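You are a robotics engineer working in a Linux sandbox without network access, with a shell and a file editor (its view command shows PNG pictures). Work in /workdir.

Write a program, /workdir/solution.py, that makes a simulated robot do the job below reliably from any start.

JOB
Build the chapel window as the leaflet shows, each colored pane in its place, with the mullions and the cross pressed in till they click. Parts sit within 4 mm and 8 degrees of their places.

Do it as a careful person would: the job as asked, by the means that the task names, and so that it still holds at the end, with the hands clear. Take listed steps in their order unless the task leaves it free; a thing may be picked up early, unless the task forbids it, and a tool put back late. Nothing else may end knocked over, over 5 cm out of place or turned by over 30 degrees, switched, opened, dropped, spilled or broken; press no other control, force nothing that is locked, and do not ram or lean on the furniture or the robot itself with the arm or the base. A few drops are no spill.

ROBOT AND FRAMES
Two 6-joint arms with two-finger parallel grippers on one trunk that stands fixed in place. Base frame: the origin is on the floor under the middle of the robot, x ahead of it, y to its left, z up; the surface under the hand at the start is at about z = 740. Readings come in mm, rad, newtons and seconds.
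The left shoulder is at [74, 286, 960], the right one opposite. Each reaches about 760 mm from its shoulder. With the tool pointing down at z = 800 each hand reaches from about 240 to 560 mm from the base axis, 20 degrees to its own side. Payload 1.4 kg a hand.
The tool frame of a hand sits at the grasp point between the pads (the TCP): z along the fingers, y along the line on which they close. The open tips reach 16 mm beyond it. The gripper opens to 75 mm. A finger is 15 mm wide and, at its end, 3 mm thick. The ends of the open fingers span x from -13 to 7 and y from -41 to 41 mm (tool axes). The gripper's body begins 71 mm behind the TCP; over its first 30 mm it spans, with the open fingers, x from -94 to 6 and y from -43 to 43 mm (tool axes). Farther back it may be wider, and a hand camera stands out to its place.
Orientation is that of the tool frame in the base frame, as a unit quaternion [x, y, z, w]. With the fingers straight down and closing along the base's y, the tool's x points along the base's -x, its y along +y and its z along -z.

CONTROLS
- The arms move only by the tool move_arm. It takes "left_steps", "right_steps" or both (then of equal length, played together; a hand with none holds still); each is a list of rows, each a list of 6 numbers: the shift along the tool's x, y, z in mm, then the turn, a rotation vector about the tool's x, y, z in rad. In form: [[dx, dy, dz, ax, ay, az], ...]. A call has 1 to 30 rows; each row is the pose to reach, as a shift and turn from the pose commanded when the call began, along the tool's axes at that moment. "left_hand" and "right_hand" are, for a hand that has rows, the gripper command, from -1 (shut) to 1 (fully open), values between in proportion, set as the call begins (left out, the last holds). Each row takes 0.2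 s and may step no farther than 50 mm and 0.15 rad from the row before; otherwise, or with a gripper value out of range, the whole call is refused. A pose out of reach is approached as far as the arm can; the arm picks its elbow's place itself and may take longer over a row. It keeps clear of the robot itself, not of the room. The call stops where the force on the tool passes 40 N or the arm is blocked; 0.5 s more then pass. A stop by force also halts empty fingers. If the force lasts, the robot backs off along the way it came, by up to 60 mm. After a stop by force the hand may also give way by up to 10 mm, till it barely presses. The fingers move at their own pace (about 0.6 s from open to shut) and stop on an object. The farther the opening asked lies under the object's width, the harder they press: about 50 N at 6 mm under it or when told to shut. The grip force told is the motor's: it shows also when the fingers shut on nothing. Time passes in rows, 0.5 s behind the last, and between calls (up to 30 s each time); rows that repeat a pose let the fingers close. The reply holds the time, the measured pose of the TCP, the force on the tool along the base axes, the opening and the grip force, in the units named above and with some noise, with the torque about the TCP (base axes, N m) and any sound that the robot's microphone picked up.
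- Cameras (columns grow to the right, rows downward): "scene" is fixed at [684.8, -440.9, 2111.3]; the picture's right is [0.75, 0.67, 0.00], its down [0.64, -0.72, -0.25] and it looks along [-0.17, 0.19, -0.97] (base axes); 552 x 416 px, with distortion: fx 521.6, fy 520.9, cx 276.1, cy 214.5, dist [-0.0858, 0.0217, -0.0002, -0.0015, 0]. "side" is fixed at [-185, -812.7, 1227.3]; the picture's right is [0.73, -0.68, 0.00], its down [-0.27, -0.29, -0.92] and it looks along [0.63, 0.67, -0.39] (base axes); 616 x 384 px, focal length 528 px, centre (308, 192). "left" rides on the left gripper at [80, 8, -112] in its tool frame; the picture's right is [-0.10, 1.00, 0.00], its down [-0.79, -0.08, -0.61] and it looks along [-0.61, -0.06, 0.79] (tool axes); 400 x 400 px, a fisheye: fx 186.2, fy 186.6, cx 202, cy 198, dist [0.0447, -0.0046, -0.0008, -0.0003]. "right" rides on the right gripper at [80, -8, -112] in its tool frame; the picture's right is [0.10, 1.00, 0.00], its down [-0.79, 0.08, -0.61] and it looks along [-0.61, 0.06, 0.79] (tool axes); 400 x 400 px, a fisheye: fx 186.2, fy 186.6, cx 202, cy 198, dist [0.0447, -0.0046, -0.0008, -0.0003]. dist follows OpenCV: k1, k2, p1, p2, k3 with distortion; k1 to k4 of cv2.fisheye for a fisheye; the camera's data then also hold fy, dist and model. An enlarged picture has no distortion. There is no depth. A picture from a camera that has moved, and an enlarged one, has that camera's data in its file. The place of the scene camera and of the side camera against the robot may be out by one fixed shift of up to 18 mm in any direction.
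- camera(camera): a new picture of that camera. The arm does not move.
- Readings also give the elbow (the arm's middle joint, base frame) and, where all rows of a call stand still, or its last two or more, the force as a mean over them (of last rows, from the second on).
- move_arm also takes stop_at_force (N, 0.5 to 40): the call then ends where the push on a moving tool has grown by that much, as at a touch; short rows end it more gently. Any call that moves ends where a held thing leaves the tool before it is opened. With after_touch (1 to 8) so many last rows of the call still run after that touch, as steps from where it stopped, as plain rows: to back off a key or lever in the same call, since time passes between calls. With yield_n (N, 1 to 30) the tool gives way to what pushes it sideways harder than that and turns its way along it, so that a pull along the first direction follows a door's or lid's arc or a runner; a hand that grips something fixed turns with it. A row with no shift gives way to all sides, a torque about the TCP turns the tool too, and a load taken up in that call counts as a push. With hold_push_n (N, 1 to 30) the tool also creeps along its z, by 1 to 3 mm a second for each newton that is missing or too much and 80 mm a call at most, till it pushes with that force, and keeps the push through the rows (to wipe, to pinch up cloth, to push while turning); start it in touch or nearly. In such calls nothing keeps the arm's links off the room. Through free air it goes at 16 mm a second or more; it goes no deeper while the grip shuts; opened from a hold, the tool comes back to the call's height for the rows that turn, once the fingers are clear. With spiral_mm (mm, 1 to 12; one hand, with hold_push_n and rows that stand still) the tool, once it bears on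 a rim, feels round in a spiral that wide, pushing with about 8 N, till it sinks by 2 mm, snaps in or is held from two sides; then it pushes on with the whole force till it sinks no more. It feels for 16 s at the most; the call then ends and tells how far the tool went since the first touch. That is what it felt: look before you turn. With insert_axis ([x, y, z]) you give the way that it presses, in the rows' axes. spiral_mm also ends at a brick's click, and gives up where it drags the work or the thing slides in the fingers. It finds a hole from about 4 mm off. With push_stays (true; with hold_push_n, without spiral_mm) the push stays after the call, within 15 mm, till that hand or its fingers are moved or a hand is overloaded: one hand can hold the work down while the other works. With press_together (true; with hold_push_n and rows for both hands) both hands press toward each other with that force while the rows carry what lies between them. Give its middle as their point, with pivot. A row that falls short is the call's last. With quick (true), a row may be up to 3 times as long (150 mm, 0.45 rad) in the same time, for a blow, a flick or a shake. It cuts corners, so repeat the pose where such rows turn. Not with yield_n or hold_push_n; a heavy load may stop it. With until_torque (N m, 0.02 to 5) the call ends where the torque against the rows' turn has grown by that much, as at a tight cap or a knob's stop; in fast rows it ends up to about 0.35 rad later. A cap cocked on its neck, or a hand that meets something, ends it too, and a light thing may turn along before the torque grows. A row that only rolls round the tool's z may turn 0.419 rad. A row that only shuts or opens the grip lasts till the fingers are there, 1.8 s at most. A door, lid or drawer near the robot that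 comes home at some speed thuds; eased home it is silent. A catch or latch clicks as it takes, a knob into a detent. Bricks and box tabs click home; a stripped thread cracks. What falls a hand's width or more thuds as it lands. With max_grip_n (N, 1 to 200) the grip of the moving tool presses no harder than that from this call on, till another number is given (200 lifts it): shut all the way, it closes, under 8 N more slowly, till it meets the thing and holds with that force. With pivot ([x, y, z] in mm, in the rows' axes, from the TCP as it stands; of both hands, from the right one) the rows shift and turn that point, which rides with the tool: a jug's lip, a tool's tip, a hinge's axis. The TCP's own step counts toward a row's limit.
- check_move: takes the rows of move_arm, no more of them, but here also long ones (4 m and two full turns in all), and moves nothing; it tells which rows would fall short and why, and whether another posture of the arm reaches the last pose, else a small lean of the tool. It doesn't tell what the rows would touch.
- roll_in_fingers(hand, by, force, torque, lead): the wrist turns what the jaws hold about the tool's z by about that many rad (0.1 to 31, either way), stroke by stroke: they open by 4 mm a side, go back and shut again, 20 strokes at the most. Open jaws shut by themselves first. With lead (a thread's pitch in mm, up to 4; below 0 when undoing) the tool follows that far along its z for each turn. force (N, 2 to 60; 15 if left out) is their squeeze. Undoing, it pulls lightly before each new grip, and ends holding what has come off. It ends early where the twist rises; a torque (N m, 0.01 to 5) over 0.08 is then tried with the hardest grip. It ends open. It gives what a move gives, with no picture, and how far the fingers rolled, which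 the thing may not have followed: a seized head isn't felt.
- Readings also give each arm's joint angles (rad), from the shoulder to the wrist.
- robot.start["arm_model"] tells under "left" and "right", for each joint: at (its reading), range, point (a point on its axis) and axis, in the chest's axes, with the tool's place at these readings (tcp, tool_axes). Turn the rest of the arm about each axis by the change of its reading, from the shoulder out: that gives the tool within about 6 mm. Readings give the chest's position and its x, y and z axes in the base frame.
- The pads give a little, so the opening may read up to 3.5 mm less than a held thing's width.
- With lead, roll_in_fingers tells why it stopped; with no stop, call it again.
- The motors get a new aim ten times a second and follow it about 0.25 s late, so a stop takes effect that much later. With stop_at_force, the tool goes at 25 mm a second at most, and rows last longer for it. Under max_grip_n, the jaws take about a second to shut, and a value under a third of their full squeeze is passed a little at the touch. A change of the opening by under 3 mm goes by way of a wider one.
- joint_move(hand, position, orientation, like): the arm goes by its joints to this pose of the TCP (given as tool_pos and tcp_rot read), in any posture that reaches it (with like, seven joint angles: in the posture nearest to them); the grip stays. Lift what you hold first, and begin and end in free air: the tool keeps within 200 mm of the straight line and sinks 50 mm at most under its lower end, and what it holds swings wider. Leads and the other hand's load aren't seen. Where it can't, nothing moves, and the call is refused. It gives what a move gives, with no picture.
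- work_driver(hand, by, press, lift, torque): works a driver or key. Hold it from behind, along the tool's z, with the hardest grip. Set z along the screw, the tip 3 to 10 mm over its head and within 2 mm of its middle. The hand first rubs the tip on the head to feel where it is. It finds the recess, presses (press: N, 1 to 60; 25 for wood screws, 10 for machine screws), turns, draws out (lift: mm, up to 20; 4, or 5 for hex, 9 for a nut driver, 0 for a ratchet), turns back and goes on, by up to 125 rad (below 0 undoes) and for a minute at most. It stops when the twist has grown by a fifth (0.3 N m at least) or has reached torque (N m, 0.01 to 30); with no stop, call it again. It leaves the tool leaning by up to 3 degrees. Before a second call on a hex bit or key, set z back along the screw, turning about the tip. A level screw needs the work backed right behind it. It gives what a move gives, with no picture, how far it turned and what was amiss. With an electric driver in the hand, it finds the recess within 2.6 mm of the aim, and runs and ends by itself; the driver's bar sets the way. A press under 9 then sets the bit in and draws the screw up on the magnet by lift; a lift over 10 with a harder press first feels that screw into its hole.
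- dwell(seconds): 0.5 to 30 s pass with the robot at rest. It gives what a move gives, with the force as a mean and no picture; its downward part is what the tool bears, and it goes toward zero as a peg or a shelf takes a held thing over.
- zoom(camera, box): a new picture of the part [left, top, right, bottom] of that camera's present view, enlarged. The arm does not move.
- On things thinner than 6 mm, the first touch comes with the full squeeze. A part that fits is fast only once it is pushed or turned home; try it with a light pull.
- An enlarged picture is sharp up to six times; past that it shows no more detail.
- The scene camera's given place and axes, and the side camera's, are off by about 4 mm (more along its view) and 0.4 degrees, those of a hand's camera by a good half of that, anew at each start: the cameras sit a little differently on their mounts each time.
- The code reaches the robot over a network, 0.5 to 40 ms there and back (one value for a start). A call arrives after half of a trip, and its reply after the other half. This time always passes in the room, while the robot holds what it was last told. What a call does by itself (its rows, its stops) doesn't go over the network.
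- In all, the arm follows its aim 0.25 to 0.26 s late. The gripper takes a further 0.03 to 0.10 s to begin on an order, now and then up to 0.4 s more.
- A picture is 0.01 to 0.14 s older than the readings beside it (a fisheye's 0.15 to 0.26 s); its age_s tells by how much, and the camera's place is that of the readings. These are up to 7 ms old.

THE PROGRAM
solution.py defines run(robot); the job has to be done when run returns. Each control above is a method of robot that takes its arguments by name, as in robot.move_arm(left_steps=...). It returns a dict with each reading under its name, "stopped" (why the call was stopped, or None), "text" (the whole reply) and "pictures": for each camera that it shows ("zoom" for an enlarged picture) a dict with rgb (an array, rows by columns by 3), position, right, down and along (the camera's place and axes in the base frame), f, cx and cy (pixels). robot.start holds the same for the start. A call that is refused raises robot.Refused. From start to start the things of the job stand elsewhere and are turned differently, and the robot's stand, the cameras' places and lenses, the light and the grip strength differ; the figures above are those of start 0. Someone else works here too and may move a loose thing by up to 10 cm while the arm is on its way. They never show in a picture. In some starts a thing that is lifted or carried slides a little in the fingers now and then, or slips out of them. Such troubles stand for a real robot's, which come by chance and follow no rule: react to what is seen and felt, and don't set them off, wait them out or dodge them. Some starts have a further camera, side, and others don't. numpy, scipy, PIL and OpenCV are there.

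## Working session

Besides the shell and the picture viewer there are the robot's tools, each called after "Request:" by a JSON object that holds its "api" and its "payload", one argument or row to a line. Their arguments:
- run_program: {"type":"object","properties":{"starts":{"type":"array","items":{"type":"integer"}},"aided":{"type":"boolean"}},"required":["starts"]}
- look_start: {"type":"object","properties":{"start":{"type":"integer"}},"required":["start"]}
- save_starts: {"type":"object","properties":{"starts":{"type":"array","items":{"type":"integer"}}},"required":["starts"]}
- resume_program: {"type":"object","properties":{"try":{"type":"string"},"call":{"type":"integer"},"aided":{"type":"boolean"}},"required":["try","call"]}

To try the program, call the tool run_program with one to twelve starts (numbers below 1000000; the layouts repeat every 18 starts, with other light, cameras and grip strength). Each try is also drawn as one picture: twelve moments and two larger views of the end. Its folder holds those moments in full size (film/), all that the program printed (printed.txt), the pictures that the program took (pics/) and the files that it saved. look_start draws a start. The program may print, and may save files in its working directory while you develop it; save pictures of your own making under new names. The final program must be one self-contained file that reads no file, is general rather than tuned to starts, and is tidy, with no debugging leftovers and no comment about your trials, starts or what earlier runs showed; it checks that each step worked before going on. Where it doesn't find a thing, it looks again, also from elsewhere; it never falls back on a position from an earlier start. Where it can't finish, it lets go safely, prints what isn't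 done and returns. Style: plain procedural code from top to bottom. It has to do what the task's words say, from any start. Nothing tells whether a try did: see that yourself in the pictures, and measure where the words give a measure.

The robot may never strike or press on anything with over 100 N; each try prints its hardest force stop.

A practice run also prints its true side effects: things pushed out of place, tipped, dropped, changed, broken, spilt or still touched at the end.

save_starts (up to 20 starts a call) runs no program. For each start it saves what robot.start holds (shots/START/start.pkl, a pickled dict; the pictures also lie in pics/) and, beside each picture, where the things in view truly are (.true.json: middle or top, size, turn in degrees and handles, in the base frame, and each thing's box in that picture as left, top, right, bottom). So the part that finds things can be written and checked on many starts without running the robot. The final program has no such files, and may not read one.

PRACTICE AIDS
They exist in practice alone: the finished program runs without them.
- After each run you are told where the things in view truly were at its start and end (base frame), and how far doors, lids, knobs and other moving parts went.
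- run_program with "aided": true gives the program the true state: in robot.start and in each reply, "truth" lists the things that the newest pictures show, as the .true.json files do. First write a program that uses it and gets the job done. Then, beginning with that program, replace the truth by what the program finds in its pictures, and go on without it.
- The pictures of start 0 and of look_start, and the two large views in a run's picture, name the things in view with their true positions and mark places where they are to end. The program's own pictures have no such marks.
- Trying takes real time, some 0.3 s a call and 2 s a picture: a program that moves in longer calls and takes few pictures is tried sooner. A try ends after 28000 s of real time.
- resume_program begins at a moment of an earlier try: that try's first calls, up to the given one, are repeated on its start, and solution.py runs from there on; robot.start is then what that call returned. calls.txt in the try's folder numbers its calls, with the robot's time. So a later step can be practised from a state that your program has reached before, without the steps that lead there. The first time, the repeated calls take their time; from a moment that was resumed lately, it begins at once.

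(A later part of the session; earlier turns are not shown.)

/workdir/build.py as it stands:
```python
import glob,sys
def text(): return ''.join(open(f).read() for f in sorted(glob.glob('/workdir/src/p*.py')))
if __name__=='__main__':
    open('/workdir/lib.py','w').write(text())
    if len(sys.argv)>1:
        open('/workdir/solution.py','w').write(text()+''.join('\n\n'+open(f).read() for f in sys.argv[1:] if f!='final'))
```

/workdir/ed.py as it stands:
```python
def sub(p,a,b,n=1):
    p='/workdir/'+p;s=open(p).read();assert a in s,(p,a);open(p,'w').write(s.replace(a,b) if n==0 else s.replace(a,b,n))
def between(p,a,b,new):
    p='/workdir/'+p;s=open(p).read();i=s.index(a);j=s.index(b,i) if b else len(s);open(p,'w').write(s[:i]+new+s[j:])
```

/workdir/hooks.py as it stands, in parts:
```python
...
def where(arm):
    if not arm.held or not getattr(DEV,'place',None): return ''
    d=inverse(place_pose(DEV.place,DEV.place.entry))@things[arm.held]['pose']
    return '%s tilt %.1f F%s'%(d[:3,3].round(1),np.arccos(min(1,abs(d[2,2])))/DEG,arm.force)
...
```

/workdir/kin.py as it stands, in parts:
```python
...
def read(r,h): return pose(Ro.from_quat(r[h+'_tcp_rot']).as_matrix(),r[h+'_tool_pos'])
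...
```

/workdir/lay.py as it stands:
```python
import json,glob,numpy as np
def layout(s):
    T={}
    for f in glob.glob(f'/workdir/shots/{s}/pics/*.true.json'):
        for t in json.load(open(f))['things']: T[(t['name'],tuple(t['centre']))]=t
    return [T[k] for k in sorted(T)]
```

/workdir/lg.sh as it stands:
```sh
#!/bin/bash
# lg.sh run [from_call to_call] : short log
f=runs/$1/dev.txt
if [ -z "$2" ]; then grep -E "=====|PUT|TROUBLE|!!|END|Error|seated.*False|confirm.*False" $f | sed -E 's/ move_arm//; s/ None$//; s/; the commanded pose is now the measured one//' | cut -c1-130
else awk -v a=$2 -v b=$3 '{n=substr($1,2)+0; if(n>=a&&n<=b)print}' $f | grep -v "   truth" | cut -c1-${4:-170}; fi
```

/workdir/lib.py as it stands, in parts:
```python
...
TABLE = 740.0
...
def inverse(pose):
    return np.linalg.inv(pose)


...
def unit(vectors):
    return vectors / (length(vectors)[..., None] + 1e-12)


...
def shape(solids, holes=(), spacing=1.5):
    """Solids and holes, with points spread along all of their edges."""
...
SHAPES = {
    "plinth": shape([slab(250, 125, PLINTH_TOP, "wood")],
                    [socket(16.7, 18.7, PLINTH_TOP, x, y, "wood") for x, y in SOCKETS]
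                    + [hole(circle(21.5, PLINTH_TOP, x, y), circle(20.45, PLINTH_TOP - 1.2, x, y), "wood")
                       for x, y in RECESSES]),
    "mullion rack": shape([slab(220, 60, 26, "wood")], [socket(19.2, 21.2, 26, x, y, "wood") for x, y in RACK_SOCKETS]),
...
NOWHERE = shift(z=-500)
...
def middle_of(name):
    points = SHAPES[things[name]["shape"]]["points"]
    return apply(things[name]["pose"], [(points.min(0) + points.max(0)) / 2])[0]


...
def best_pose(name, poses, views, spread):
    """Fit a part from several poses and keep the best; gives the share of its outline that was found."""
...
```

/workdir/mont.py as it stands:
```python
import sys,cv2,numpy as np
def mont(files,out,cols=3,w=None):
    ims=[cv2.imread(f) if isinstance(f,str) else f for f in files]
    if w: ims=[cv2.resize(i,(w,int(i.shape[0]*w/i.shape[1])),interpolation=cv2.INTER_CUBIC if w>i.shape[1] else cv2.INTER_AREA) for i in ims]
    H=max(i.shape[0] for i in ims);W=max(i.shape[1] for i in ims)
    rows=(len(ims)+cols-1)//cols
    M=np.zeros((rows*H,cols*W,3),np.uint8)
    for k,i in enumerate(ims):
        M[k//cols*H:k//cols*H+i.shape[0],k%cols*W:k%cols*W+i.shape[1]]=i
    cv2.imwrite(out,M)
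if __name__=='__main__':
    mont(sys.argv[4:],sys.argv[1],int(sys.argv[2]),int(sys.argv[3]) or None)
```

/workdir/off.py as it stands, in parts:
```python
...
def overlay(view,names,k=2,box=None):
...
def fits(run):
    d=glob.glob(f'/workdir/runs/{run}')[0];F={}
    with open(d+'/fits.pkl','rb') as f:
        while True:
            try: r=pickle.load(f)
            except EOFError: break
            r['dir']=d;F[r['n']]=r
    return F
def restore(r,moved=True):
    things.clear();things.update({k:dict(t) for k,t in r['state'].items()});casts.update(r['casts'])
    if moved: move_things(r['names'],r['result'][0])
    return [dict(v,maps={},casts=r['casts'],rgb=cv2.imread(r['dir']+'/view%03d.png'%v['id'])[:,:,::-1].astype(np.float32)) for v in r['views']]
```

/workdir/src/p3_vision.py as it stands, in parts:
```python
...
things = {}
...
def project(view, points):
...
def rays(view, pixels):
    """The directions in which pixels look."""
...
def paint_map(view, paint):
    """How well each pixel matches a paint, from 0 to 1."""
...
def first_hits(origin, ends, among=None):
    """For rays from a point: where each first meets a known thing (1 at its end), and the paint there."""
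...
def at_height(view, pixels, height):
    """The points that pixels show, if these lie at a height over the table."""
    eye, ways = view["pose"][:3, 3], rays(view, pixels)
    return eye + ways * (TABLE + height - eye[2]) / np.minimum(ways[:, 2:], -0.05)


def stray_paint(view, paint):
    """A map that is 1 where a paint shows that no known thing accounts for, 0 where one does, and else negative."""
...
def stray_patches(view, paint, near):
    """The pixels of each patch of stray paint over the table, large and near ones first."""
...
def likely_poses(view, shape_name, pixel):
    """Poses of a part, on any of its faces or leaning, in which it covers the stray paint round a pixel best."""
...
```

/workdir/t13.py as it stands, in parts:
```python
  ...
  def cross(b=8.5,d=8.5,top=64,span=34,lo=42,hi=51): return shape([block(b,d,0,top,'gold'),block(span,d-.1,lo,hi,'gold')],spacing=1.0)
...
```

```bash
cd /workdir && cat > t33.py <<'E'
exec(open('off.py').read())
def fake_zoom(view,points):
    pixels=project(view,points);half=np.clip(np.ptp(pixels,axis=0).max()/2+8,34,120);mid=np.clip((pixels.min(0)+pixels.max(0))/2,half+20,380-half)
    ax=rays(view,[mid])[0];x=unit(np.cross(view['pose'][:3,1],ax));P=view['pose'].copy();P[:3,:3]=np.c_[x,np.cross(ax,x),ax]
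    z=dict(view,pose=P,maps={},fisheye=False,dist=[0.]*5,focal=np.ones(2)*200/np.tan(half/186),centre=np.array([200.,200]))
    uv=np.mgrid[0:400,0:400][::-1].reshape(2,-1).T
    z['rgb']=cv2.remap(view['rgb'],project(view,P[:3,3]+rays(z,uv)*100).reshape(400,400,2).astype(np.float32),None,cv2.INTER_CUBIC).clip(0,255);return z
ims=[]
for run,n in (('028_start21',145),('028_start18',92),('028_start28',150),('028_start28',153)):
    r=fits(run)[n];V=restore(r,False);name=r['names'][0];view=V[0];point=middle_of(name);things[name]['pose']=NOWHERE;sh=things[name]['shape']
    t=time.time();ps=stray_patches(view,SHAPES[sh]['solids'][0]['paint'],point);print(run,sh,[(len(p),p.mean(0).round()) for p in ps],'%.1fs'%(time.time()-t))
    if not ps: ims.append(np.vstack([cv2.resize(view['rgb'].astype(np.uint8)[:,:,::-1],(400,400))]*2));continue
    pixels=ps[0];zoom=fake_zoom(view,at_height(view,pixels+.5*(pixels-pixels.mean(0)),0))
    poses=likely_poses(zoom,sh,project(zoom,at_height(view,[pixels.mean(0)],0))[0]);print('  %.1fs'%(time.time()-t))
    f=best_pose(name,poses[:16],[zoom],[5,5,10,.15,.15,.1]);print('  %.1fs'%(time.time()-t),f,(inverse(things['plinth']['pose'])@np.r_[middle_of(name),1]),things[name]['pose'][2,:3])
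    ims.append(np.vstack([overlay(view,[name],1),overlay(zoom,[name],1)]))
cv2.imwrite('v/a.png',np.hstack(ims))
E
python3 t33.py; grep -A1 TROUBLE runs/028_start{18,21,28}/dev.txt | grep truth | cut -c1-600 | head -8
```

```text
028_start21 blue pane [] 0.1s
028_start18 green pane [] 0.0s
028_start28 red pane [(305, array([188., 123.]))] 0.0s
  0.4s
  1.3s 0.3142857142857143 [-14.745 -52.093  35.011   1.   ] [-0.649  0.466 -0.601]
028_start28 red pane [(718, array([197., 112.]))] 0.0s
  0.5s
  1.3s 0.2894736842105263 [  1.172 -39.08   21.795   1.   ] [ 0.028 -0.997 -0.07 ]
runs/028_start18/dev.txt-[263 672s]    truth indow plinth [482, -50, 752] z740-764 y-91 t0 | ss tea light [511, -101, 776] z758-794 y92 t0 | ss tea light [513, 0, 776] z758-794 y-74 t0 | green pane [455, 17, 903] z875-931 y-92 t19 | red pane [280, -317, 766] z746-786 y-89 t0 | green pane [422, -389, 766] z746-786 y-89 t0 | blue pane [284, -467, 766] z746-786 y-89 t0 | yellow pane [420, -314, 766] z746-786 y-89 t0 | blue pane [350, -316, 766] z746-786 y-89 t0 | purple pane [424, -464, 766] z746-786 y-89 t0 | white pane [352, -391, 766] z746-786 y-89 t0 | purple pane [282, -392, 766] z746-786 y-
runs/028_start18/dev.txt-[337 839s]    truth indow plinth [482, -50, 752] z740-764 y-91 t0 | ss tea light [511, -101, 776] z758-794 y92 t0 | ss tea light [513, 1, 776] z758-794 y-74 t0 | green pane [455, 15, 784] z764-804 y-91 t0 | red pane [280, -317, 766] z746-786 y-89 t0 | green pane [456, 19, 824] z804-844 y-89 t0 | blue pane [284, -467, 766] z746-786 y-89 t0 | yellow pane [420, -314, 766] z746-786 y-89 t0 | blue pane [350, -316, 766] z746-786 y-89 t0 | purple pane [424, -464, 766] z746-786 y-89 t0 | white pane [352, -391, 766] z746-786 y-89 t0 | purple pane [282, -392, 766] z746-786 y-89 
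runs/028_start18/dev.txt-[353 874s]    truth indow plinth [481, -56, 752] z740-764 y-90 t0 | ss tea light [511, -107, 776] z758-794 y93 t0 | ss tea light [511, -5, 776] z758-794 y-73 t0 | green pane [453, 8, 784] z764-804 y-88 t0 | red pane [280, -317, 766] z746-786 y-89 t0 | green pane [453, 9, 824] z804-844 y-88 t0 | blue pane [284, -467, 766] z746-786 y-89 t0 | yellow pane [420, -314, 766] z746-786 y-89 t0 | blue pane [350, -316, 766] z746-786 y-89 t0 | purple pane [424, -464, 766] z746-786 y-89 t0 | white pane [352, -391, 766] z746-786 y-89 t0 | purple pane [282, -392, 766] z746-786 y-89 t
runs/028_start18/dev.txt-[371 904s]    truth indow plinth [480, -59, 752] z740-764 y-90 t0 | ss tea light [510, -110, 776] z758-794 y93 t0 | ss tea light [510, -8, 776] z758-794 y-73 t0 | green pane [452, 5, 784] z764-804 y-88 t0 | red pane [280, -317, 766] z746-786 y-89 t0 | green pane [452, 5, 824] z804-844 y-89 t0 | blue pane [284, -467, 766] z746-786 y-89 t0 | yellow pane [420, -314, 766] z746-786 y-89 t0 | blue pane [350, -316, 766] z746-786 y-89 t0 | purple pane [424, -464, 766] z746-786 y-89 t0 | white pane [352, -391, 766] z746-786 y-89 t0 | purple pane [282, -392, 766] z746-786 y-89 t
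runs/028_start18/dev.txt-[406 998s]    truth indow plinth [460, -57, 752] z740-764 y-92 t0 | ss tea light [487, -108, 776] z758-794 y93 t0 | ss tea light [490, -8, 776] z758-794 y-75 t0 | green pane [434, 8, 784] z764-804 y-91 t1 | red pane [280, -317, 766] z746-786 y-89 t0 | green pane [434, 9, 825] z804-846 y-88 t3 | blue pane [284, -467, 766] z746-786 y-89 t0 | yellow pane [420, -314, 766] z746-786 y-89 t0 | blue pane [350, -316, 766] z746-786 y-89 t0 | purple pane [424, -464, 766] z746-786 y-89 t0 | white pane [352, -391, 766] z746-786 y-89 t0 | purple pane [282, -392, 766] z746-786 y-89 t
runs/028_start18/dev.txt-[421 1068s]    truth indow plinth [460, -57, 752] z740-764 y-92 t0 | ss tea light [487, -108, 776] z758-794 y93 t0 | ss tea light [490, -8, 776] z758-794 y-75 t0 | green pane [434, 8, 784] z764-804 y-91 t0 | red pane [280, -317, 766] z746-786 y-89 t0 | green pane [433, 4, 824] z804-844 y-88 t0 | blue pane [284, -467, 766] z746-786 y-89 t0 | yellow pane [420, -314, 766] z746-786 y-89 t0 | blue pane [350, -316, 766] z746-786 y-89 t0 | purple pane [424, -464, 766] z746-786 y-89 t0 | white pane [352, -391, 766] z746-786 y-89 t0 | purple pane [282, -392, 766] z746-786 y-89 
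runs/028_start18/dev.txt-[486 1222s]    truth indow plinth [460, -57, 752] z740-764 y-92 t0 | ss tea light [487, -108, 776] z758-794 y93 t0 | ss tea light [490, -8, 776] z758-794 y-75 t0 | green pane [434, 8, 784] z764-804 y-92 t0 | red pane [280, -317, 766] z746-786 y-89 t0 | green pane [433, 7, 824] z804-844 y-90 t0 | blue pane [284, -467, 766] z746-786 y-89 t0 | yellow pane [420, -314, 766] z746-786 y-89 t0 | blue pane [350, -316, 766] z746-786 y-89 t0 | purple pane [424, -464, 766] z746-786 y-89 t0 | white pane [352, -391, 766] z746-786 y-89 t0 | purple pane [282, -392, 766] z746-786 y-89 
runs/028_start21/dev.txt-[401 1007s]    truth indow plinth [518, 147, 752] z740-764 y-91 t0 | ss tea light [548, 197, 776] z758-794 y165 t0 | ss tea light [547, 97, 776] z758-794 y-91 t0 | green pane [489, 84, 784] z764-804 y-91 t0 | red pane [490, 147, 784] z764-804 y-91 t0 | green pane [491, 211, 784] z764-804 y89 t0 | blue pane [435, -274, 766] z746-786 y-80 t0 | yellow pane [546, -102, 766] z746-786 y-80 t0 | blue pane [492, 214, 903] z875-931 y-91 t18 | purple pane [573, -249, 766] z746-786 y-80 t0 | white pane [491, -188, 766] z746-786 y-80 t0 | purple pane [422, -200, 766] z746-786 y-80
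```

View /workdir/v/a.png

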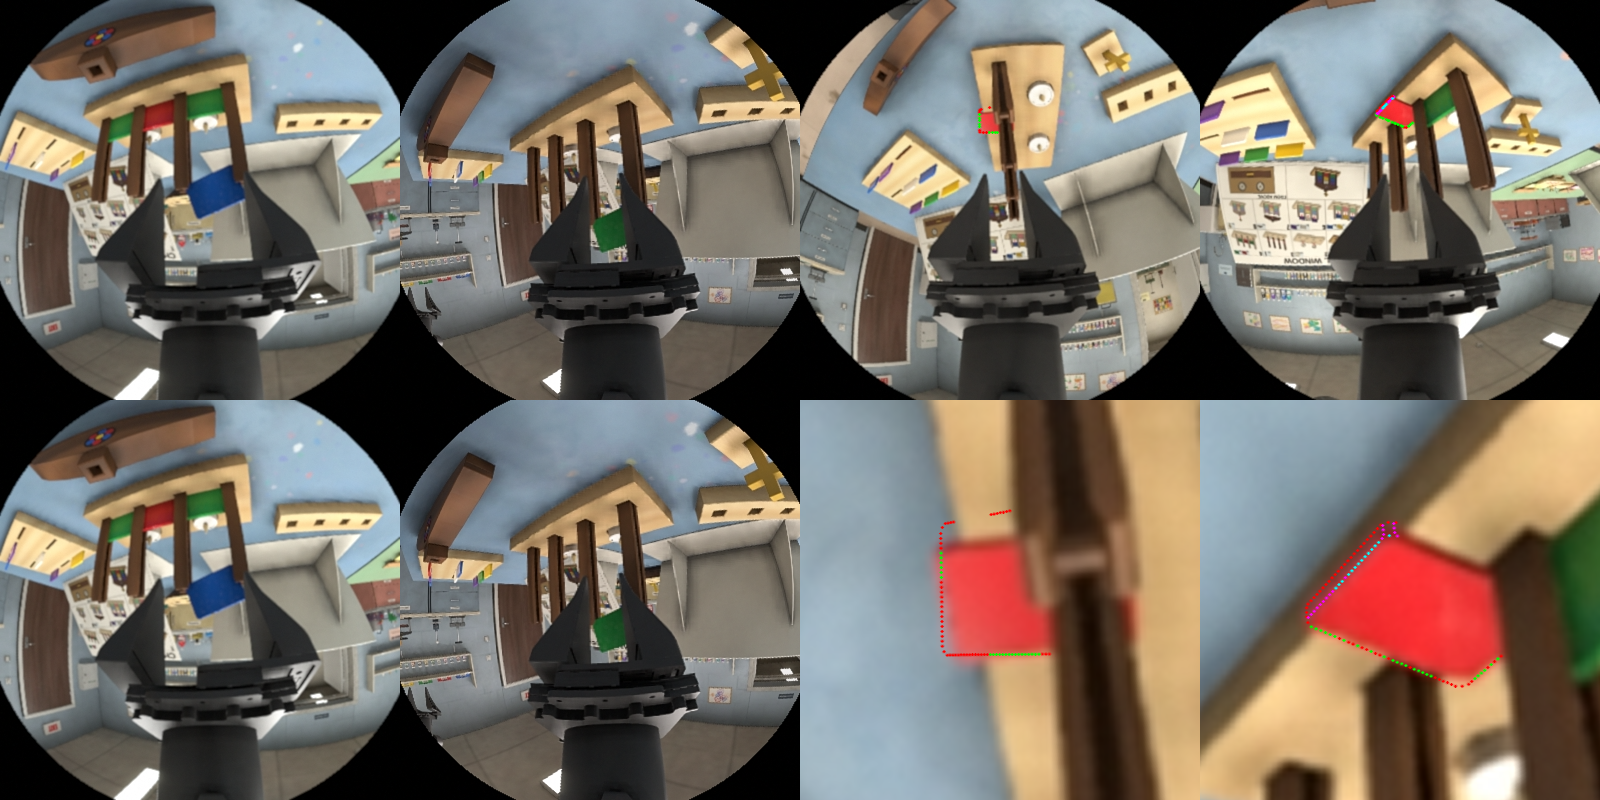

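```bash
cd /workdir && python3 - <<'E'
from ed import *
between('src/p3_vision.py','def stray_paint(','def stray_patches','''def stray_paint(view, paint):
    """A map that is 1 where a paint shows that no known thing accounts for, 0 where it may be hidden, and else negative."""
    shown, eye = paint_map(view, paint) > 0.5, view["pose"][:3, 3]
    grid = np.mgrid[0:shown.shape[0]:2, 0:shown.shape[1]:2][::-1] + 0.5
    ends = at_height(view, grid.reshape(2, -1).T, 0)
    reach, paints = first_hits(eye, ends)
    behind = first_hits(eye, ends, [thing for thing in things.values() if thing["shape"] in ("stand", "shelf")])[0]
    known, tall = (cv2.resize(mask.reshape(grid.shape[1:]).astype(np.float32), shown.shape[::-1])
                   for mask in ((paints == paint) | (behind < 1), (1 - reach) * (eye[2] - TABLE) > 45))
    margin = np.ones((2 * int(2 * view["focal"][0] / (eye[2] - TABLE)) + 3,) * 2)
    return np.where(shown, 1 - np.ceil(cv2.dilate(known, margin)), 0.65 * tall - 0.7)


''')
E
python3 t33.py; python3 build.py hooks.py
```

```text
028_start21 blue pane [] 0.2s
028_start18 green pane [] 0.2s
028_start28 red pane [(305, array([188., 123.]))] 0.2s
  0.9s
  1.7s 0.25862068965517243 [  1.831 -42.949  18.744   1.   ] [ 0.049  0.309 -0.95 ]
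028_start28 red pane [(718, array([197., 112.]))] 0.2s
  0.8s
  1.6s 0.34285714285714286 [ 15.011 -35.611   9.551   1.   ] [ 0.093 -0.725 -0.682]
```

Request:
{"api": "run_program", "payload": {
  "starts": [19,21,26,28],
  "aided": true
}}

```text
start 19: the program ran to its end; ended at 1770 s after 666 calls; force stops 0; side effects: none; picture: runs/029_start19/film.png
truly, at the start (base frame, mm): window plinth middle [486.0, -16.0, 752.0], turned 54.0 degrees; flameless tea light middle [381.0, 280.0, 758.0], turned 28.0 degrees; flameless tea light middle [393.0, 401.0, 758.0], turned -97.0 degrees; green pane middle [428.0, -399.0, 766.0], turned -96.0 degrees; red pane middle [374.0, -242.0, 766.0], turned -96.0 degrees; green pane middle [505.0, -332.0, 766.0], turned -96.0 degrees; blue pane middle [358.0, -392.0, 766.0], turned -96.0 degrees; yellow pane middle [513.0, -257.0, 766.0], turned -96.0 degrees; blue pane middle [443.0, -250.0, 766.0], turned -96.0 degrees; purple pane middle [497.0, -406.0, 766.0], turned -96.0 degrees; white pane middle [435.0, -324.0, 766.0], turned -96.0 degrees; purple pane middle [366.0, -317.0, 766.0], turned -96.0 degrees; window gable middle [309.0, -8.0, 775.0], turned 83.0 degrees; grooved mullion middle [539.0, 341.0, 820.0], turned -67.0 degrees; grooved mullion middle [562.0, 290.0, 820.0], turned -67.0 degrees; grooved mullion middle [584.0, 238.0, 820.0], turned -67.0 degrees
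truly, at the end (base frame, mm): window plinth middle [486.0, -16.0, 752.0], turned 54.0 degrees; flameless tea light middle [490.0, 42.0, 776.0], turned -35.0 degrees; flameless tea light middle [431.0, -38.0, 776.0], turned 179.0 degrees; green pane middle [427.0, -399.0, 766.0], turned -96.0 degrees; red pane middle [373.0, -242.0, 766.0], turned -96.0 degrees; green pane middle [471.0, -87.0, 914.0], turned -131.0 degrees; blue pane middle [358.0, -392.0, 766.0], turned -96.0 degrees; yellow pane middle [513.0, -257.0, 766.0], turned -96.0 degrees; blue pane middle [443.0, -250.0, 766.0], turned -96.0 degrees; purple pane middle [497.0, -406.0, 766.0], turned -96.0 degrees; white pane middle [435.0, -324.0, 766.0], turned -96.0 degrees; purple pane middle [365.0, -317.0, 766.0], turned -96.0 degrees; window gable middle [309.0, -8.0, 775.0], turned 83.0 degrees; grooved mullion middle [528.0, -7.0, 823.0], turned -126.0 degrees; grooved mullion middle [490.0, -58.0, 823.0], turned -126.0 degrees; grooved mullion middle [452.0, -110.0, 823.0], turned -126.0 degrees
Given up: pane 2 was not found
Not in place: green pane, red pane, green pane, blue pane, yellow pane, blue pane, purple pane, white pane, purple pane, gable, cross

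start 21: the program ran to its end; ended at 2510 s after 1324 calls; force stops 0; side effects: none; picture: runs/029_start21/film.png
truly, at the start (base frame, mm): window plinth middle [521.0, 147.0, 752.0], turned -91.0 degrees; flameless tea light middle [461.0, 605.0, 758.0], turned -124.0 degrees; flameless tea light middle [509.0, 505.0, 758.0], turned -60.0 degrees; green pane middle [503.0, -261.0, 766.0], turned -80.0 degrees; red pane middle [408.0, -125.0, 766.0], turned -80.0 degrees; green pane middle [559.0, -175.0, 766.0], turned -80.0 degrees; blue pane middle [435.0, -273.0, 766.0], turned -80.0 degrees; yellow pane middle [546.0, -101.0, 766.0], turned -80.0 degrees; blue pane middle [477.0, -113.0, 766.0], turned -80.0 degrees; purple pane middle [572.0, -249.0, 766.0], turned -80.0 degrees; white pane middle [490.0, -187.0, 766.0], turned -80.0 degrees; purple pane middle [421.0, -199.0, 766.0], turned -80.0 degrees; window gable middle [375.0, 142.0, 775.0], turned 76.0 degrees; grooved mullion middle [615.0, 512.0, 820.0], turned -93.0 degrees; grooved mullion middle [611.0, 456.0, 820.0], turned -93.0 degrees; grooved mullion middle [608.0, 400.0, 820.0], turned -93.0 degrees
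truly, at the end (base frame, mm): window plinth middle [520.0, 148.0, 752.0], turned -91.0 degrees; flameless tea light middle [549.0, 197.0, 776.0], turned 166.0 degrees; flameless tea light middle [549.0, 97.0, 776.0], turned -90.0 degrees; green pane middle [490.0, 85.0, 784.0], turned -91.0 degrees; red pane middle [491.0, 147.0, 784.0], turned -91.0 degrees; green pane middle [493.0, 212.0, 784.0], turned -91.0 degrees; blue pane middle [490.0, 84.0, 824.0], turned -91.0 degrees; yellow pane middle [492.0, 147.0, 824.0], turned -92.0 degrees; blue pane middle [493.0, 211.0, 824.0], turned -91.0 degrees; purple pane middle [493.0, 212.0, 864.0], turned 89.0 degrees; white pane middle [492.0, 148.0, 864.0], turned -91.0 degrees; purple pane middle [490.0, 83.0, 864.0], turned -91.0 degrees; window gable middle [492.0, 147.0, 921.0], turned 89.0 degrees; grooved mullion middle [490.0, 52.0, 822.0], turned -90.0 degrees; grooved mullion middle [491.0, 116.0, 822.0], turned -91.0 degrees; grooved mullion middle [492.0, 180.0, 822.0], turned -91.0 degrees
Given up: a catch is open
Not all catches have clicked home.

start 26: the program ran to its end; ended at 1521 s after 733 calls; force stops 0; side effects: none; picture: runs/029_start26/film.png
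truly, at the start (base frame, mm): window plinth middle [437.0, 101.0, 752.0], turned 75.0 degrees; flameless tea light middle [285.0, -19.0, 758.0], turned 43.0 degrees; flameless tea light middle [283.0, 498.0, 758.0], turned -131.0 degrees; green pane middle [440.0, -277.0, 766.0], turned -86.0 degrees; red pane middle [361.0, -132.0, 766.0], turned -86.0 degrees; green pane middle [505.0, -198.0, 766.0], turned -86.0 degrees; blue pane middle [371.0, -282.0, 766.0], turned -86.0 degrees; yellow pane middle [500.0, -123.0, 766.0], turned -86.0 degrees; blue pane middle [431.0, -127.0, 766.0], turned -86.0 degrees; purple pane middle [510.0, -273.0, 766.0], turned -86.0 degrees; white pane middle [436.0, -202.0, 766.0], turned -86.0 degrees; purple pane middle [366.0, -207.0, 766.0], turned -86.0 degrees; window gable middle [261.0, 151.0, 775.0], turned 90.0 degrees; grooved mullion middle [465.0, 483.0, 820.0], turned -91.0 degrees; grooved mullion middle [464.0, 427.0, 820.0], turned -91.0 degrees; grooved mullion middle [462.0, 371.0, 820.0], turned -91.0 degrees
truly, at the end (base frame, mm): window plinth middle [437.0, 101.0, 752.0], turned 75.0 degrees; flameless tea light middle [395.0, 61.0, 776.0], turned 120.0 degrees; flameless tea light middle [419.0, 156.0, 776.0], turned 126.0 degrees; green pane middle [448.0, 32.0, 784.0], turned -104.0 degrees; red pane middle [464.0, 95.0, 784.0], turned -104.0 degrees; green pane middle [479.0, 156.0, 784.0], turned 75.0 degrees; blue pane middle [480.0, 157.0, 824.0], turned 75.0 degrees; yellow pane middle [463.0, 94.0, 824.0], turned -105.0 degrees; blue pane middle [448.0, 33.0, 824.0], turned -105.0 degrees; purple pane middle [447.0, 32.0, 864.0], turned -104.0 degrees; white pane middle [464.0, 95.0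, 864.0], turned -105.0 degrees; purple pane middle [480.0, 157.0, 864.0], turned 76.0 degrees; window gable middle [464.0, 94.0, 921.0], turned 76.0 degrees; grooved mullion middle [488.0, 187.0, 823.0], turned -104.0 degrees; grooved mullion middle [472.0, 125.0, 823.0], turned -104.0 degrees; grooved mullion middle [456.0, 63.0, 823.0], turned -105.0 degrees

start 28: the program ran to its end; ended at 2518 s after 1269 calls; force stops 0; side effects: none; picture: runs/029_start28/film.png
truly, at the start (base frame, mm): window plinth middle [501.0, 122.0, 752.0], turned -24.0 degrees; flameless tea light middle [658.0, 465.0, 758.0], turned 74.0 degrees; flameless tea light middle [391.0, 382.0, 758.0], turned -161.0 degrees; green pane middle [517.0, -257.0, 766.0], turned -86.0 degrees; red pane middle [436.0, -113.0, 766.0], turned -86.0 degrees; green pane middle [581.0, -177.0, 766.0], turned -86.0 degrees; blue pane middle [447.0, -262.0, 766.0], turned -86.0 degrees; yellow pane middle [576.0, -102.0, 766.0], turned -86.0 degrees; blue pane middle [506.0, -108.0, 766.0], turned -86.0 degrees; purple pane middle [587.0, -252.0, 766.0], turned -86.0 degrees; white pane middle [511.0, -182.0, 766.0], turned -86.0 degrees; purple pane middle [442.0, -188.0, 766.0], turned -86.0 degrees; window gable middle [308.0, 21.0, 775.0], turned -78.0 degrees; grooved mullion middle [531.0, 468.0, 820.0], turned -84.0 degrees; grooved mullion middle [537.0, 412.0, 820.0], turned -84.0 degrees; grooved mullion middle [542.0, 356.0, 820.0], turned -84.0 degrees
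truly, at the end (base frame, mm): window plinth middle [501.0, 122.0, 752.0], turned -24.0 degrees; flameless tea light middle [560.0, 130.0, 776.0], turned 51.0 degrees; flameless tea light middle [466.0, 171.0, 776.0], turned 176.0 degrees; green pane middle [431.0, 123.0, 784.0], turned -24.0 degrees; red pane middle [490.0, 97.0, 784.0], turned -24.0 degrees; green pane middle [548.0, 71.0, 784.0], turned -24.0 degrees; blue pane middle [548.0, 70.0, 824.0], turned -24.0 degrees; yellow pane middle [490.0, 97.0, 824.0], turned -24.0 degrees; blue pane middle [431.0, 123.0, 824.0], turned -24.0 degrees; purple pane middle [431.0, 123.0, 864.0], turned -24.0 degrees; white pane middle [489.0, 97.0, 864.0], turned -24.0 degrees; purple pane middle [547.0, 71.0, 864.0], turned -24.0 degrees; window gable middle [489.0, 96.0, 921.0], turned -24.0 degrees; grooved mullion middle [402.0, 136.0, 823.0], turned 156.0 degrees; grooved mullion middle [577.0, 58.0, 823.0], turned -23.0 degrees; grooved mullion middle [460.0, 110.0, 823.0], turned 156.0 degrees
```

```bash
cd /workdir; for s in 19 21; do echo "--- $s"; ./lg.sh 029_start$s | sed -E 's/ cost .*//; s/ -> plinth//; s/===== //' | awk '{printf "%s%s", $0, (/PUT|TROUBLE|END/?"\n":" ; ")}' | sed -E 's/\[([0-9]+) [0-9]+s\] +/[\1] /g' | cut -c1-260; done
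```

```text
--- 19
[33] light 1 light left 38 tilt 24 ; [69] PUT light 1 latched 0
[69] light 2 light left 38 tilt 24 ; [101] PUT light 2 latched 0
[101] mullion 2 mullion left 16 tilt 40 ; [135] !! snap ; [139] PUT mullion 2 latched 1
[139] mullion 3 mullion left 16 tilt 40 ; [172] !! snap ; [176] PUT mullion 3 latched 2
[176] mullion 4 mullion left 16 tilt 40 ; [208] !! snap ; [212] PUT mullion 4 latched 3
[212] mullion 1 mullion left 16 tilt 48 ; [237] !! snap ; [241] PUT mullion 1 latched 4
[241] pane 2 green pane right 5 tilt 32 ; [319] seated pane 2 False ; [319] TROUBLE pane 2 does not sit in its place | missing pane 2 [(None, 25.2), (None, 13.8)]
[367] TROUBLE pane 2 was not found | missing pane 2 [(None, 25.2), (None, 13.8)]
[419] TROUBLE pane 2 was not found | missing pane 2 [(None, 25.2), (None, 13.8)]
[466] TROUBLE pane 2 was not found | missing pane 2 [(None, 25.2), (None, 13.8)]
[518] TROUBLE pane 2 was not found | missing pane 2 [(None, 25.2), (None, 13.8)]
[570] TROUBLE pane 2 was not found | missing pane 2 [(None, 25.2), (None, 13.8)]
[617] TROUBLE pane 2 was not found | missing pane 2 [(None, 25.2), (None, 13.8)]
[666] END latched 4 filled 6 t 1770.1
--- 21
[33] light 1 light left 38 tilt 24 ; [78] PUT light 1 latched 0
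[78] light 2 light left 38 tilt 24 ; [109] PUT light 2 latched 0
[109] mullion 1 mullion left 16 tilt 32 ; [137] !! snap ; [141] PUT mullion 1 latched 1
[141] mullion 2 mullion left 16 tilt 40 ; [163] !! snap ; [167] PUT mullion 2 latched 2
[167] mullion 3 mullion left 16 tilt 40 ; [191] !! snap ; [195] PUT mullion 3 latched 3
[195] mullion 4 mullion left 16 tilt 48 ; [224] !! snap ; [228] PUT mullion 4 latched 4
[229] pane 2 green pane -> [313. -92.] right 56 tilt 24 ; [262] PUT None latched 4
[262] pane 2 green pane left 56 tilt 24 ; [302] PUT pane 2 latched 4
[302] pane 9 red pane left 56 tilt 48 ; [336] PUT pane 9 latched 4
[336] pane 4 green pane right 56 tilt 56 ; [363] !! thud ; [366] PUT pane 4 latched 4
[366] pane 6 blue pane left 56 tilt 56 ; [401] PUT pane 6 latched 4
[402] pane 3 yellow pane -> [424.  10.] right 56 tilt 24 ; [421] !! pop ; [436] PUT None latched 3
[446] mullion 2 mullion left 18 tilt 32 ; [473] mullion 1 mullion left 18 tilt 24 ; [499] mullion 3 mullion left 18 tilt 32 ; [522] mullion 1 mullion left 18 tilt 24 ; [546] mullion 4 mullion right 18 tilt 56 ; [562] !! snap ; [563] !! pop ; [564] !! snap ; [5
[617] pane 7 blue pane right 56 tilt 56 ; [652] PUT pane 7 latched 4
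[653] pane 1 purple pane -> [328. -55.] right 56 tilt 24 ; [677] PUT None latched 4
[677] pane 1 purple pane left 56 tilt 24 ; [704] PUT pane 1 latched 4
[705] pane 5 white pane -> [379. -42.] right 56 tilt 24 ; [737] PUT None latched 4
[737] pane 5 white pane left 56 tilt 24 ; [744] TROUBLE the pane 5 is not where it was | missing pane 5 [(None, 69.6), (None, 65.3)]
[778] pane 5 white pane right 56 tilt 108 ; [816] PUT pane 5 latched 4
[816] pane 8 purple pane right 56 tilt 56 ; [847] PUT pane 8 latched 4
[847] gable gable left 28 tilt 32 ; [893] PUT gable latched 4
[893] cross cross -> gable left 38 tilt 32 ; [954] TROUBLE cross does not go in | missing None [('cross', 36.5), (None, 65.3)]
[1017] TROUBLE cross does not go in | missing None [('cross', 36.5), (None, 65.3)]
[1075] TROUBLE cross does not go in | missing None [('cross', 36.5), (None, 65.3)]
[1096] PUT None latched 4
[1096] cross cross -> gable left 38 tilt 32 ; [1151] TROUBLE cross does not go in | missing None [('cross', 37.0), (None, 65.3)]
[1223] !! pop, pop, pop, pop ; [1224] TROUBLE cross does not go in | missing None [('cross', 37.0), (None, 65.3)]
[1275] !! snap ; [1293] PUT cross latched 1
[1293] TROUBLE a catch is open | missing None [(None, 0.2), (None, 65.3)]
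[1297] TROUBLE a catch is open | missing None [(None, 0.2), (None, 65.3)]
[1301] TROUBLE a catch is open | missing None [(None, 0.2), (None, 65.3)]
[1305] TROUBLE a catch is open | missing None [(None, 0.2), (None, 65.3)]
[1309] TROUBLE a catch is open | missing None [(None, 0.2), (None, 65.3)]
[1313] TROUBLE a catch is open | missing None [(None, 0.2), (None, 65.3)]
[1317] TROUBLE a catch is open | missing None [(None, 0.2), (None, 65.3)]
[1324] END latched 1 filled 17 t 2510.4
```

```bash
cd /workdir && cat > lg2.sh <<'E'
#!/bin/bash
for s in "$@"; do echo "--- $s"; ./lg.sh $s | sed -E 's/ cost .*//; s/ -> plinth//; s/===== //; s/PUT .* latched/L/; s/ [a-z]+ pane//; s/ mullion (left|right)/ \1/; s/ light (left|right)/ \1/; s/ tilt /\//' | awk '{printf "%s%s", $0, (/ L -?[0-9]|TROUBLE|END/?"\n":" ; ")}' | sed -E 's/\[([0-9]+) [0-9]+s\] +/[\1] /g' | cut -c1-330; done
E
chmod +x lg2.sh; ./lg2.sh 029_start26 029_start28
```

```text
--- 029_start26
[37] light 1 left 38/24 ; [65] L 0
[65] light 2 left 38/24 ; [95] L 0
[95] mullion 1 left 16/24 ; [127] !! snap ; [131] L 1
[131] mullion 2 left 16/24 ; [162] !! snap ; [166] L 2
[166] mullion 3 left 16/24 ; [198] !! snap ; [202] L 3
[202] mullion 4 left 16/24 ; [225] !! snap ; [229] L 4
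[229] pane 4 right 56/48 ; [276] !! thud ; [279] L 4
[279] pane 9 left 56/32 ; [314] L 4
[315] pane 2 -> [315. -27.] right 56/24 ; [345] L 4
[345] pane 2 left 56/24 ; [375] !! thud ; [378] L 4
[378] pane 6 left 56/48 ; [405] !! pop ; [408] L 3
[415] mullion 1 right 18/24 ; [427] !! snap ; [433] pane 3 left 56/48 ; [461] L 4
[462] pane 7 -> [ 253. -182.] right 56/24 ; [492] L 4
[492] pane 7 left 56/24 ; [519] L 4
[519] pane 1 right 56/48 ; [559] L 4
[559] pane 5 right 5/48 ; [598] L 4
[599] pane 8 -> [ 264. -227.] right 56/24 ; [623] L 4
[623] pane 8 left 56/32 ; [660] L 4
[660] gable gable left 28/24 ; [694] L 4
[694] cross cross -> gable left 38/32 ; [729] !! snap ; [730] L 5
[733] END latched 5 filled 17 t 1521.3
--- 029_start28
[31] light 1 left 38/24 ; [72] L 0
[74] mullion 4 mullion -> [392. -16.] left 16/32 ; [136] TROUBLE mullion 4 does not go in | missing None [('mullion 4', 15.2), (None, 75.1)]
[161] L 0
[161] light 2 left 38/40 ; [182] TROUBLE light 2 can't be put there as it is held | missing None [('light 2', 36.1), (None, 75.1)]
[187] TROUBLE light 2 can't be put there as it is held | missing None [('light 2', 36.1), (None, 75.1)]
[211] L 0
[211] light 2 left 38/24 ; [243] L 0
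[243] mullion 4 left 18/24 ; [273] !! snap ; [277] L 1
[278] mullion 2 mullion -> [348. 482.] left 16/24 ; [313] L 1
[313] mullion 2 left 18/24 ; [336] !! snap ; [340] L 2
[341] mullion 1 mullion -> [406. 399.] left 16/24 ; [365] L 2
[365] mullion 1 left 18/32 ; [419] !! snap ; [423] L 3
[424] mullion 3 mullion -> [352. 324.] left 16/24 ; [457] L 3
[457] mullion 3 right 16/72 ; [503] !! snap ; [507] L 4
[507] pane 4 right 56/48 ; [542] !! pop ; [546] L 3
[556] mullion 2 left 18/24 ; [564] !! snap ; [570] pane 9 right 56/56 ; [602] !! thud ; [605] L 4
[606] pane 2 -> [456.   1.] right 56/24 ; [632] L 4
[632] pane 2 left 5/40 ; [666] L 4
[666] pane 6 right 56/48 ; [690] L 4
[690] pane 3 right 56/48 ; [717] TROUBLE the right arm does not reach | missing None [(None, 14.1), (None, 65.3)]
[721] pane 7 right 56/56 ; [760] L 4
[760] pane 1 right 56/48 ; [793] L 4
[793] pane 5 right 56/56 ; [854] L 4
[854] pane 8 right 56/56 ; [887] !! pop, pop ; [890] L 2
[900] mullion 1 left 18/32 ; [909] !! snap ; [922] mullion 3 right 16/64 ; [935] !! snap ; [941] gable gable left 30/32 ; [969] !! pop ; [972] L 3
[973] gable gable -> [355. -58.] right 28/56 ; [984] !! pop ; [1003] L 2
[1013] mullion 1 left 18/32 ; [1042] mullion 2 left 18/24 ; [1065] mullion 3 right 16/64 ; [1080] !! snap ; [1096] mullion 1 left 18/32 ; [1119] mullion 3 right 16/64 ; [1150] mullion 4 left 18/24 ; [1160] !! snap ; [1166] gable gable right 28/56 ; [1202] L 4
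[1202] cross cross -> gable left 10/40 ; [1265] !! snap ; [1266] L 5
[1269] END latched 5 filled 17 t 2517.8
```

View /workdir/runs/029_start26/film.png

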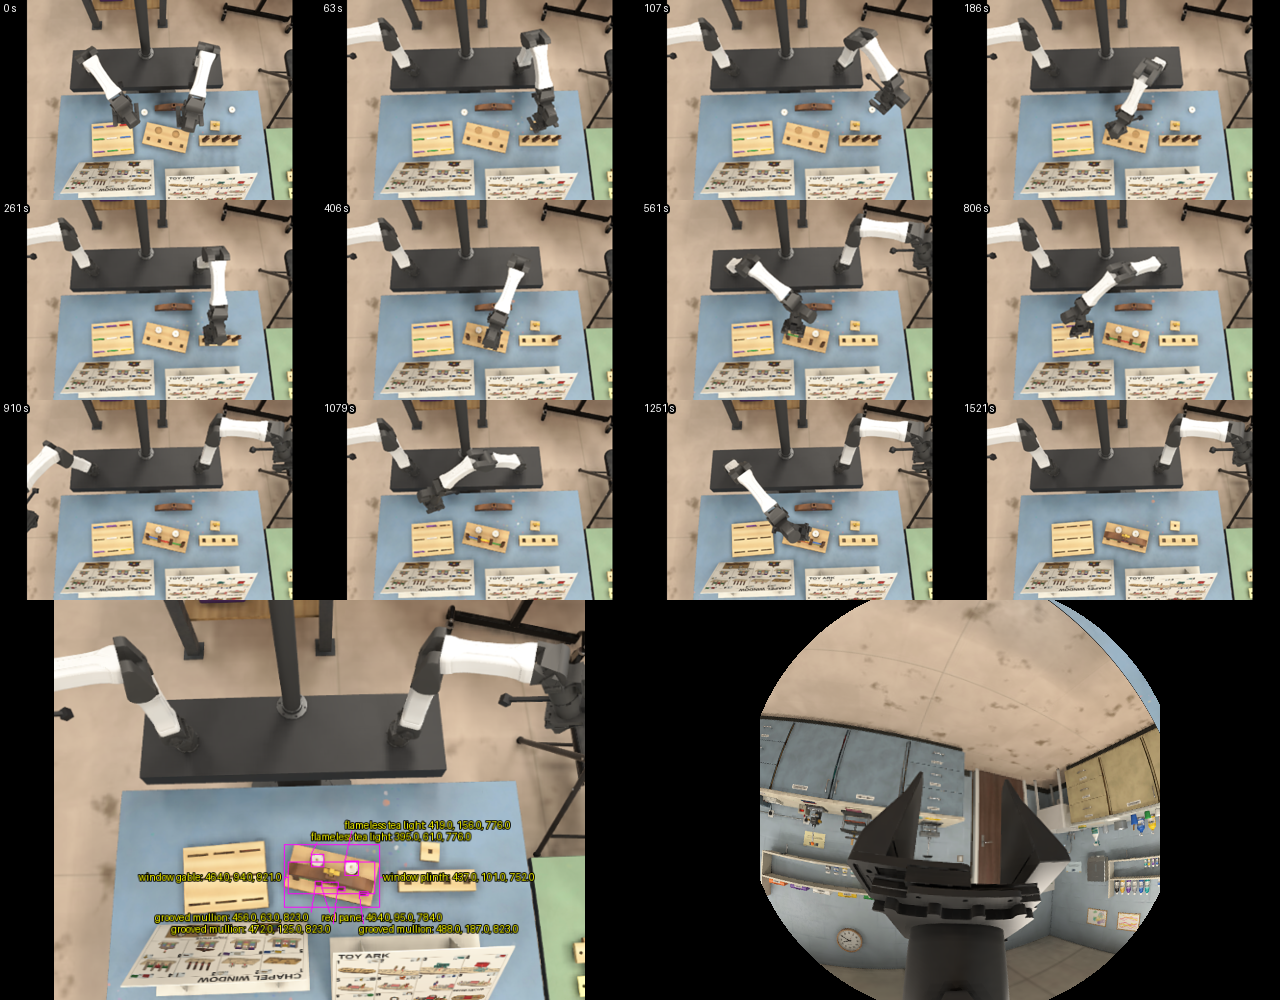

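```bash
cd /workdir; ./lg.sh 029_start19 241 345 200 | grep -v "fit#.*pane 2 [12] found 0.[0-4]" | head -70
```

```text
[241 679s]   fit#116 mullion 1 2 found 0.94 move [-0.1  0.2 -0. ] [0.2 0.3 0.1]
[241 679s]   fit#117 mullion 1 2 found 0.93 move [-0.3  0.4 -0.1] [0.3 0.4 0.1]
[241 679s] seated mullion 1 True
[241 679s] PUT mullion 1 latched 4
[241 679s] ===== pane 2 green pane -> plinth right 5 tilt 32 cost 0.47
[246 703s]   fit#118 pane rack 1 found 0.88 move [-0.1  2.4  4.6] [0.2 0.4 0. ]
[246 703s]   fit#119 pane 2 1 found 0.96 move [-0.5  0.7  0. ] [0.5 1.2 0.3]
[248 707s]     settle (2.0, 0.03) (0.6 -2.9 1.3|0.6) (0.5 -1.5 0.9|0.4)
[250 711s]   fit#120 pane rack 1 found 0.88 move [-0.8 -0.5  0.2] [ 0.1  0.2 -0.1]
[252 715s]     settle (0.8, 0.015) (3.8 -0.2 4.0|1.1) (-0.6 0.3 -0.7|0.1)
[253 718s] closed 3.9 [0.07 0.   0.41]
[255 725s]   fit#121 pane 2 1 found 0.69 move [-0.7 -0.2  0.2] [-0.2  0.3  0.1]
[255 725s]   fit#122 pane 2 1 found 0.66 move [-0.6 -1.2  0.8] [-0.5  0.2  0.2]
[255 725s]   fit#123 pane 2 1 found 0.77 move [-1.   3.5  8.2] [13.7  0.1  0.1]
[258 736s]   fit#124 pane 2 2 found 0.76 move [-0.3  0.  -0.1] [0.5 0.8 0.8]
[258 736s]   fit#125 pane 2 2 found 0.89 move [-4.3 -5.7 -7.4] [-1.3  1.6  2.6]
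[258 736s]   fit#126 pane 2 2 found 0.92 move [-3.5 -4.  -9. ] [-7.4  5.2  2.9]
[258 737s]   fit#127 plinth 2 found 0.86 move [-10.    2.    1.8] [ 0.3 -0.1  0.7]
[258 737s]    look [ 4.4 -8.3 -1.4] [-5. -5. 11.] tilt 3.3 F[1.3 0.3 0.3]
[265 759s]     settle (0.7, 0.012) (-2.4 0.0 -1.9|0.8) (-1.9 0.5 -1.5|0.6) (-1.1 0.1 -1.4|0.6) (1.2 0.1 -0.7|0.5) (-0.4 0.2 -1.9|0.5) (-0.2 0.1 -1.7|0.6)
[267 762s]   fit#128 pane 2 2 found 0.91 move [-0.3 -0.1  0.3] [-0.2  0.   0.4]
[267 762s]   fit#129 pane 2 2 found 0.86 move [-0.6 -1.2  2.1] [-1.8  1.1 -0.2]
[267 762s]   fit#130 pane 2 2 found 0.91 move [0.7 0.3 1. ] [-9.6  6.3 -0.7]
[267 763s]   fit#131 plinth 2 found 0.87 move [-0.   0.3  0.2] [ 0.1 -0.   0. ]
[267 763s]    look [-0.  -0.  -0.1] [ 0.3 -0.2  4.6] tilt 0.8 F[ 0.1  0.2 -1.1]
[268 767s]     settle (0.7, 0.012) (0.4 0.5 -0.2|0.4)
[270 771s]   fit#132 pane 2 2 found 0.92 move [-0.1 -0.1  0.2] [-0.1 -0.   0.1]
[270 771s]   fit#133 pane 2 2 found 0.89 move [ 1.3  1.9 -1.9] [-6.1  4.1 -0.1]
[270 771s]   fit#134 pane 2 2 found 0.95 move [ 0.9  1.2 -0.2] [-9.6  6.7  0. ]
[270 772s]   fit#135 plinth 2 found 0.86 move [ 0.7 -1.1 -0.2] [-0.  -0.  -0.1]
[270 772s]    look [0.6 1.  0.2] [1.8 0.6 6.2] tilt 0.4 F[6.  2.5 1.9]
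[275 786s]     settle (0.7, 0.012) (-0.2 0.9 0.2|0.3) (-0.1 1.0 0.3|0.5) (-4.2 -1.0 -4.6|1.1) (-0.9 0.3 -0.8|0.4) (-0.6 0.3 -0.5|0.4)
[277 789s]   fit#136 pane 2 2 found 0.85 move [-0.1 -0.1  0.1] [-0.1  0.   0. ]
[277 789s]   fit#137 pane 2 2 found 0.91 move [-0.1 -0.2  1.1] [-4.3  3.2 -0. ]
[277 789s]   fit#138 pane 2 2 found 0.92 move [ 1.1  1.5 -0.8] [-9.9  7.1 -0.1]
[277 790s]   fit#139 plinth 2 found 0.85 move [ 0.5 -0.4 -0.2] [-0. -0. -0.]
[277 790s]    look [0.  0.4 0.1] [-2.5  0.8  6.7] tilt 5.7 F[-0.4  0.3 -0.3]
[283 807s]     settle (0.7, 0.012) (-2.5 -1.2 1.6|0.2) (-2.7 -1.1 -2.4|0.6) (0.7 0.6 -0.3|0.3) (0.6 0.6 1.1|0.3) (-0.8 -0.5 -1.1|0.4) (-0.6 -0.0 -0.4|0.3)
[285 810s]   fit#140 pane 2 2 found 0.95 move [ 0.  0. -0.] [-0.1  0.1 -0. ]
[285 810s]   fit#141 pane 2 2 found 0.95 move [ 0.7  0.9 -0.7] [-5.3  4.  -0. ]
[285 810s]   fit#142 pane 2 2 found 0.72 move [ -8.5 -13.3  16.7] [ 0.9 -0.4  0.4]
[285 811s]   fit#143 plinth 2 found 0.87 move [0.5 0.5 0.1] [ 0. -0. -0.]
[285 811s]    look [-0.6  0.1 -0.1] [-0.3  0.1  5.5] tilt 0.4 F[ 0.3  0.8 -0.5]
[295 838s]     settle (0.7, 0.012) (-1.0 -0.0 -0.3|0.3) (1.4 0.7 0.5|0.4) (1.4 0.5 0.6|0.4) (-0.8 -0.4 0.1|0.3) (-0.7 -0.1 0.2|0.3) (2.0 1.3 1.1|0.6) (-0.9 0.0 0.2|0.5) (0.0 0.8 0.7|0.3) (-1.5 -0.5 -1
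[297 841s]   fit#144 pane 2 2 found 0.95 move [ 0.   0.1 -0.1] [-0.  -0.1 -0.1]
[297 841s]   fit#145 pane 2 2 found 0.94 move [ 0.9  1.4 -1.1] [-5.2  3.4 -0.1]
[297 841s]   fit#146 pane 2 2 found 0.90 move [ 0.3  0.4 -0.1] [-9.8  6.8 -0. ]
[297 842s]   fit#147 plinth 2 found 0.89 move [-0.3  0.6  0.4] [0.1 0.  0. ]
[297 842s]    look [-0.2 -0.5 -0.3] [ 1.5 -1.6  7.2] tilt 0.6 F[ 1.5 -0.3  0.1]
[297 842s] over [ 1.5 -1.6  7.2] tilt 0.6 F[ 1.5 -0.3  0.1]
[298 846s] dip 0.0 [ 1.2 -1.8  5.3] tilt 0.5 F[-1.4 -1.4 -1.1]
[298 846s] over [ 1.2 -1.8  5.3] tilt 0.5 F[-1.4 -1.4 -1.1]
[299 849s] dip 0.0 [ 0.8 -1.7  2.5] tilt 0.6 F[-0.5 -0.2  0.1]
[299 849s] let go [ 0.8 -1.7  2.5] tilt 0.6 F[-0.5 -0.2  0.1]
[302 856s]   fit#148 plinth 1 found 0.77 move [ 0.2 -1.1 -0.4] [-0.   0.  -0.1]
[308 878s]   fit#151 plinth 1 found 0.87 move [-1.4 -0.7  1.3] [-0.2  0.1 -0.1]
[314 901s]   fit#154 plinth 1 found 0.86 move [ 0.1  0.8 -0.3] [-0.  -0.1  0.1]
[318 911s]   fit#157 plinth 1 found 0.83 move [0.2 1.4 0.7] [-0.  -0.  -0.1]
[319 914s] seated pane 2 False
[319 914s] TROUBLE pane 2 does not sit in its place | missing pane 2 [(None, 25.2), (None, 13.8)]
[327 933s]   fit#160 plinth 1 found 0.86 move [-17.8  16.9  -6.4] [ 0.2  0.2 -0.3]
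[330 946s]   fit#161 plinth 1 found 0.93 move [-0.1 -2.1 -0.3] [-0.  -0.2 -0.1]
[330 947s] locate pane 2 [556. -70. 755.] False [   0.    0. -480.] [0. 0. 1.]
[332 954s]   fit#162 plinth 1 found 0.89 move [1.  0.  0.1] [ 0.1 -0.  -0.2]
[333 958s] locate pane 2 [481. -78. 917.] False [   0.    0. -480.] [0. 0. 1.]
```

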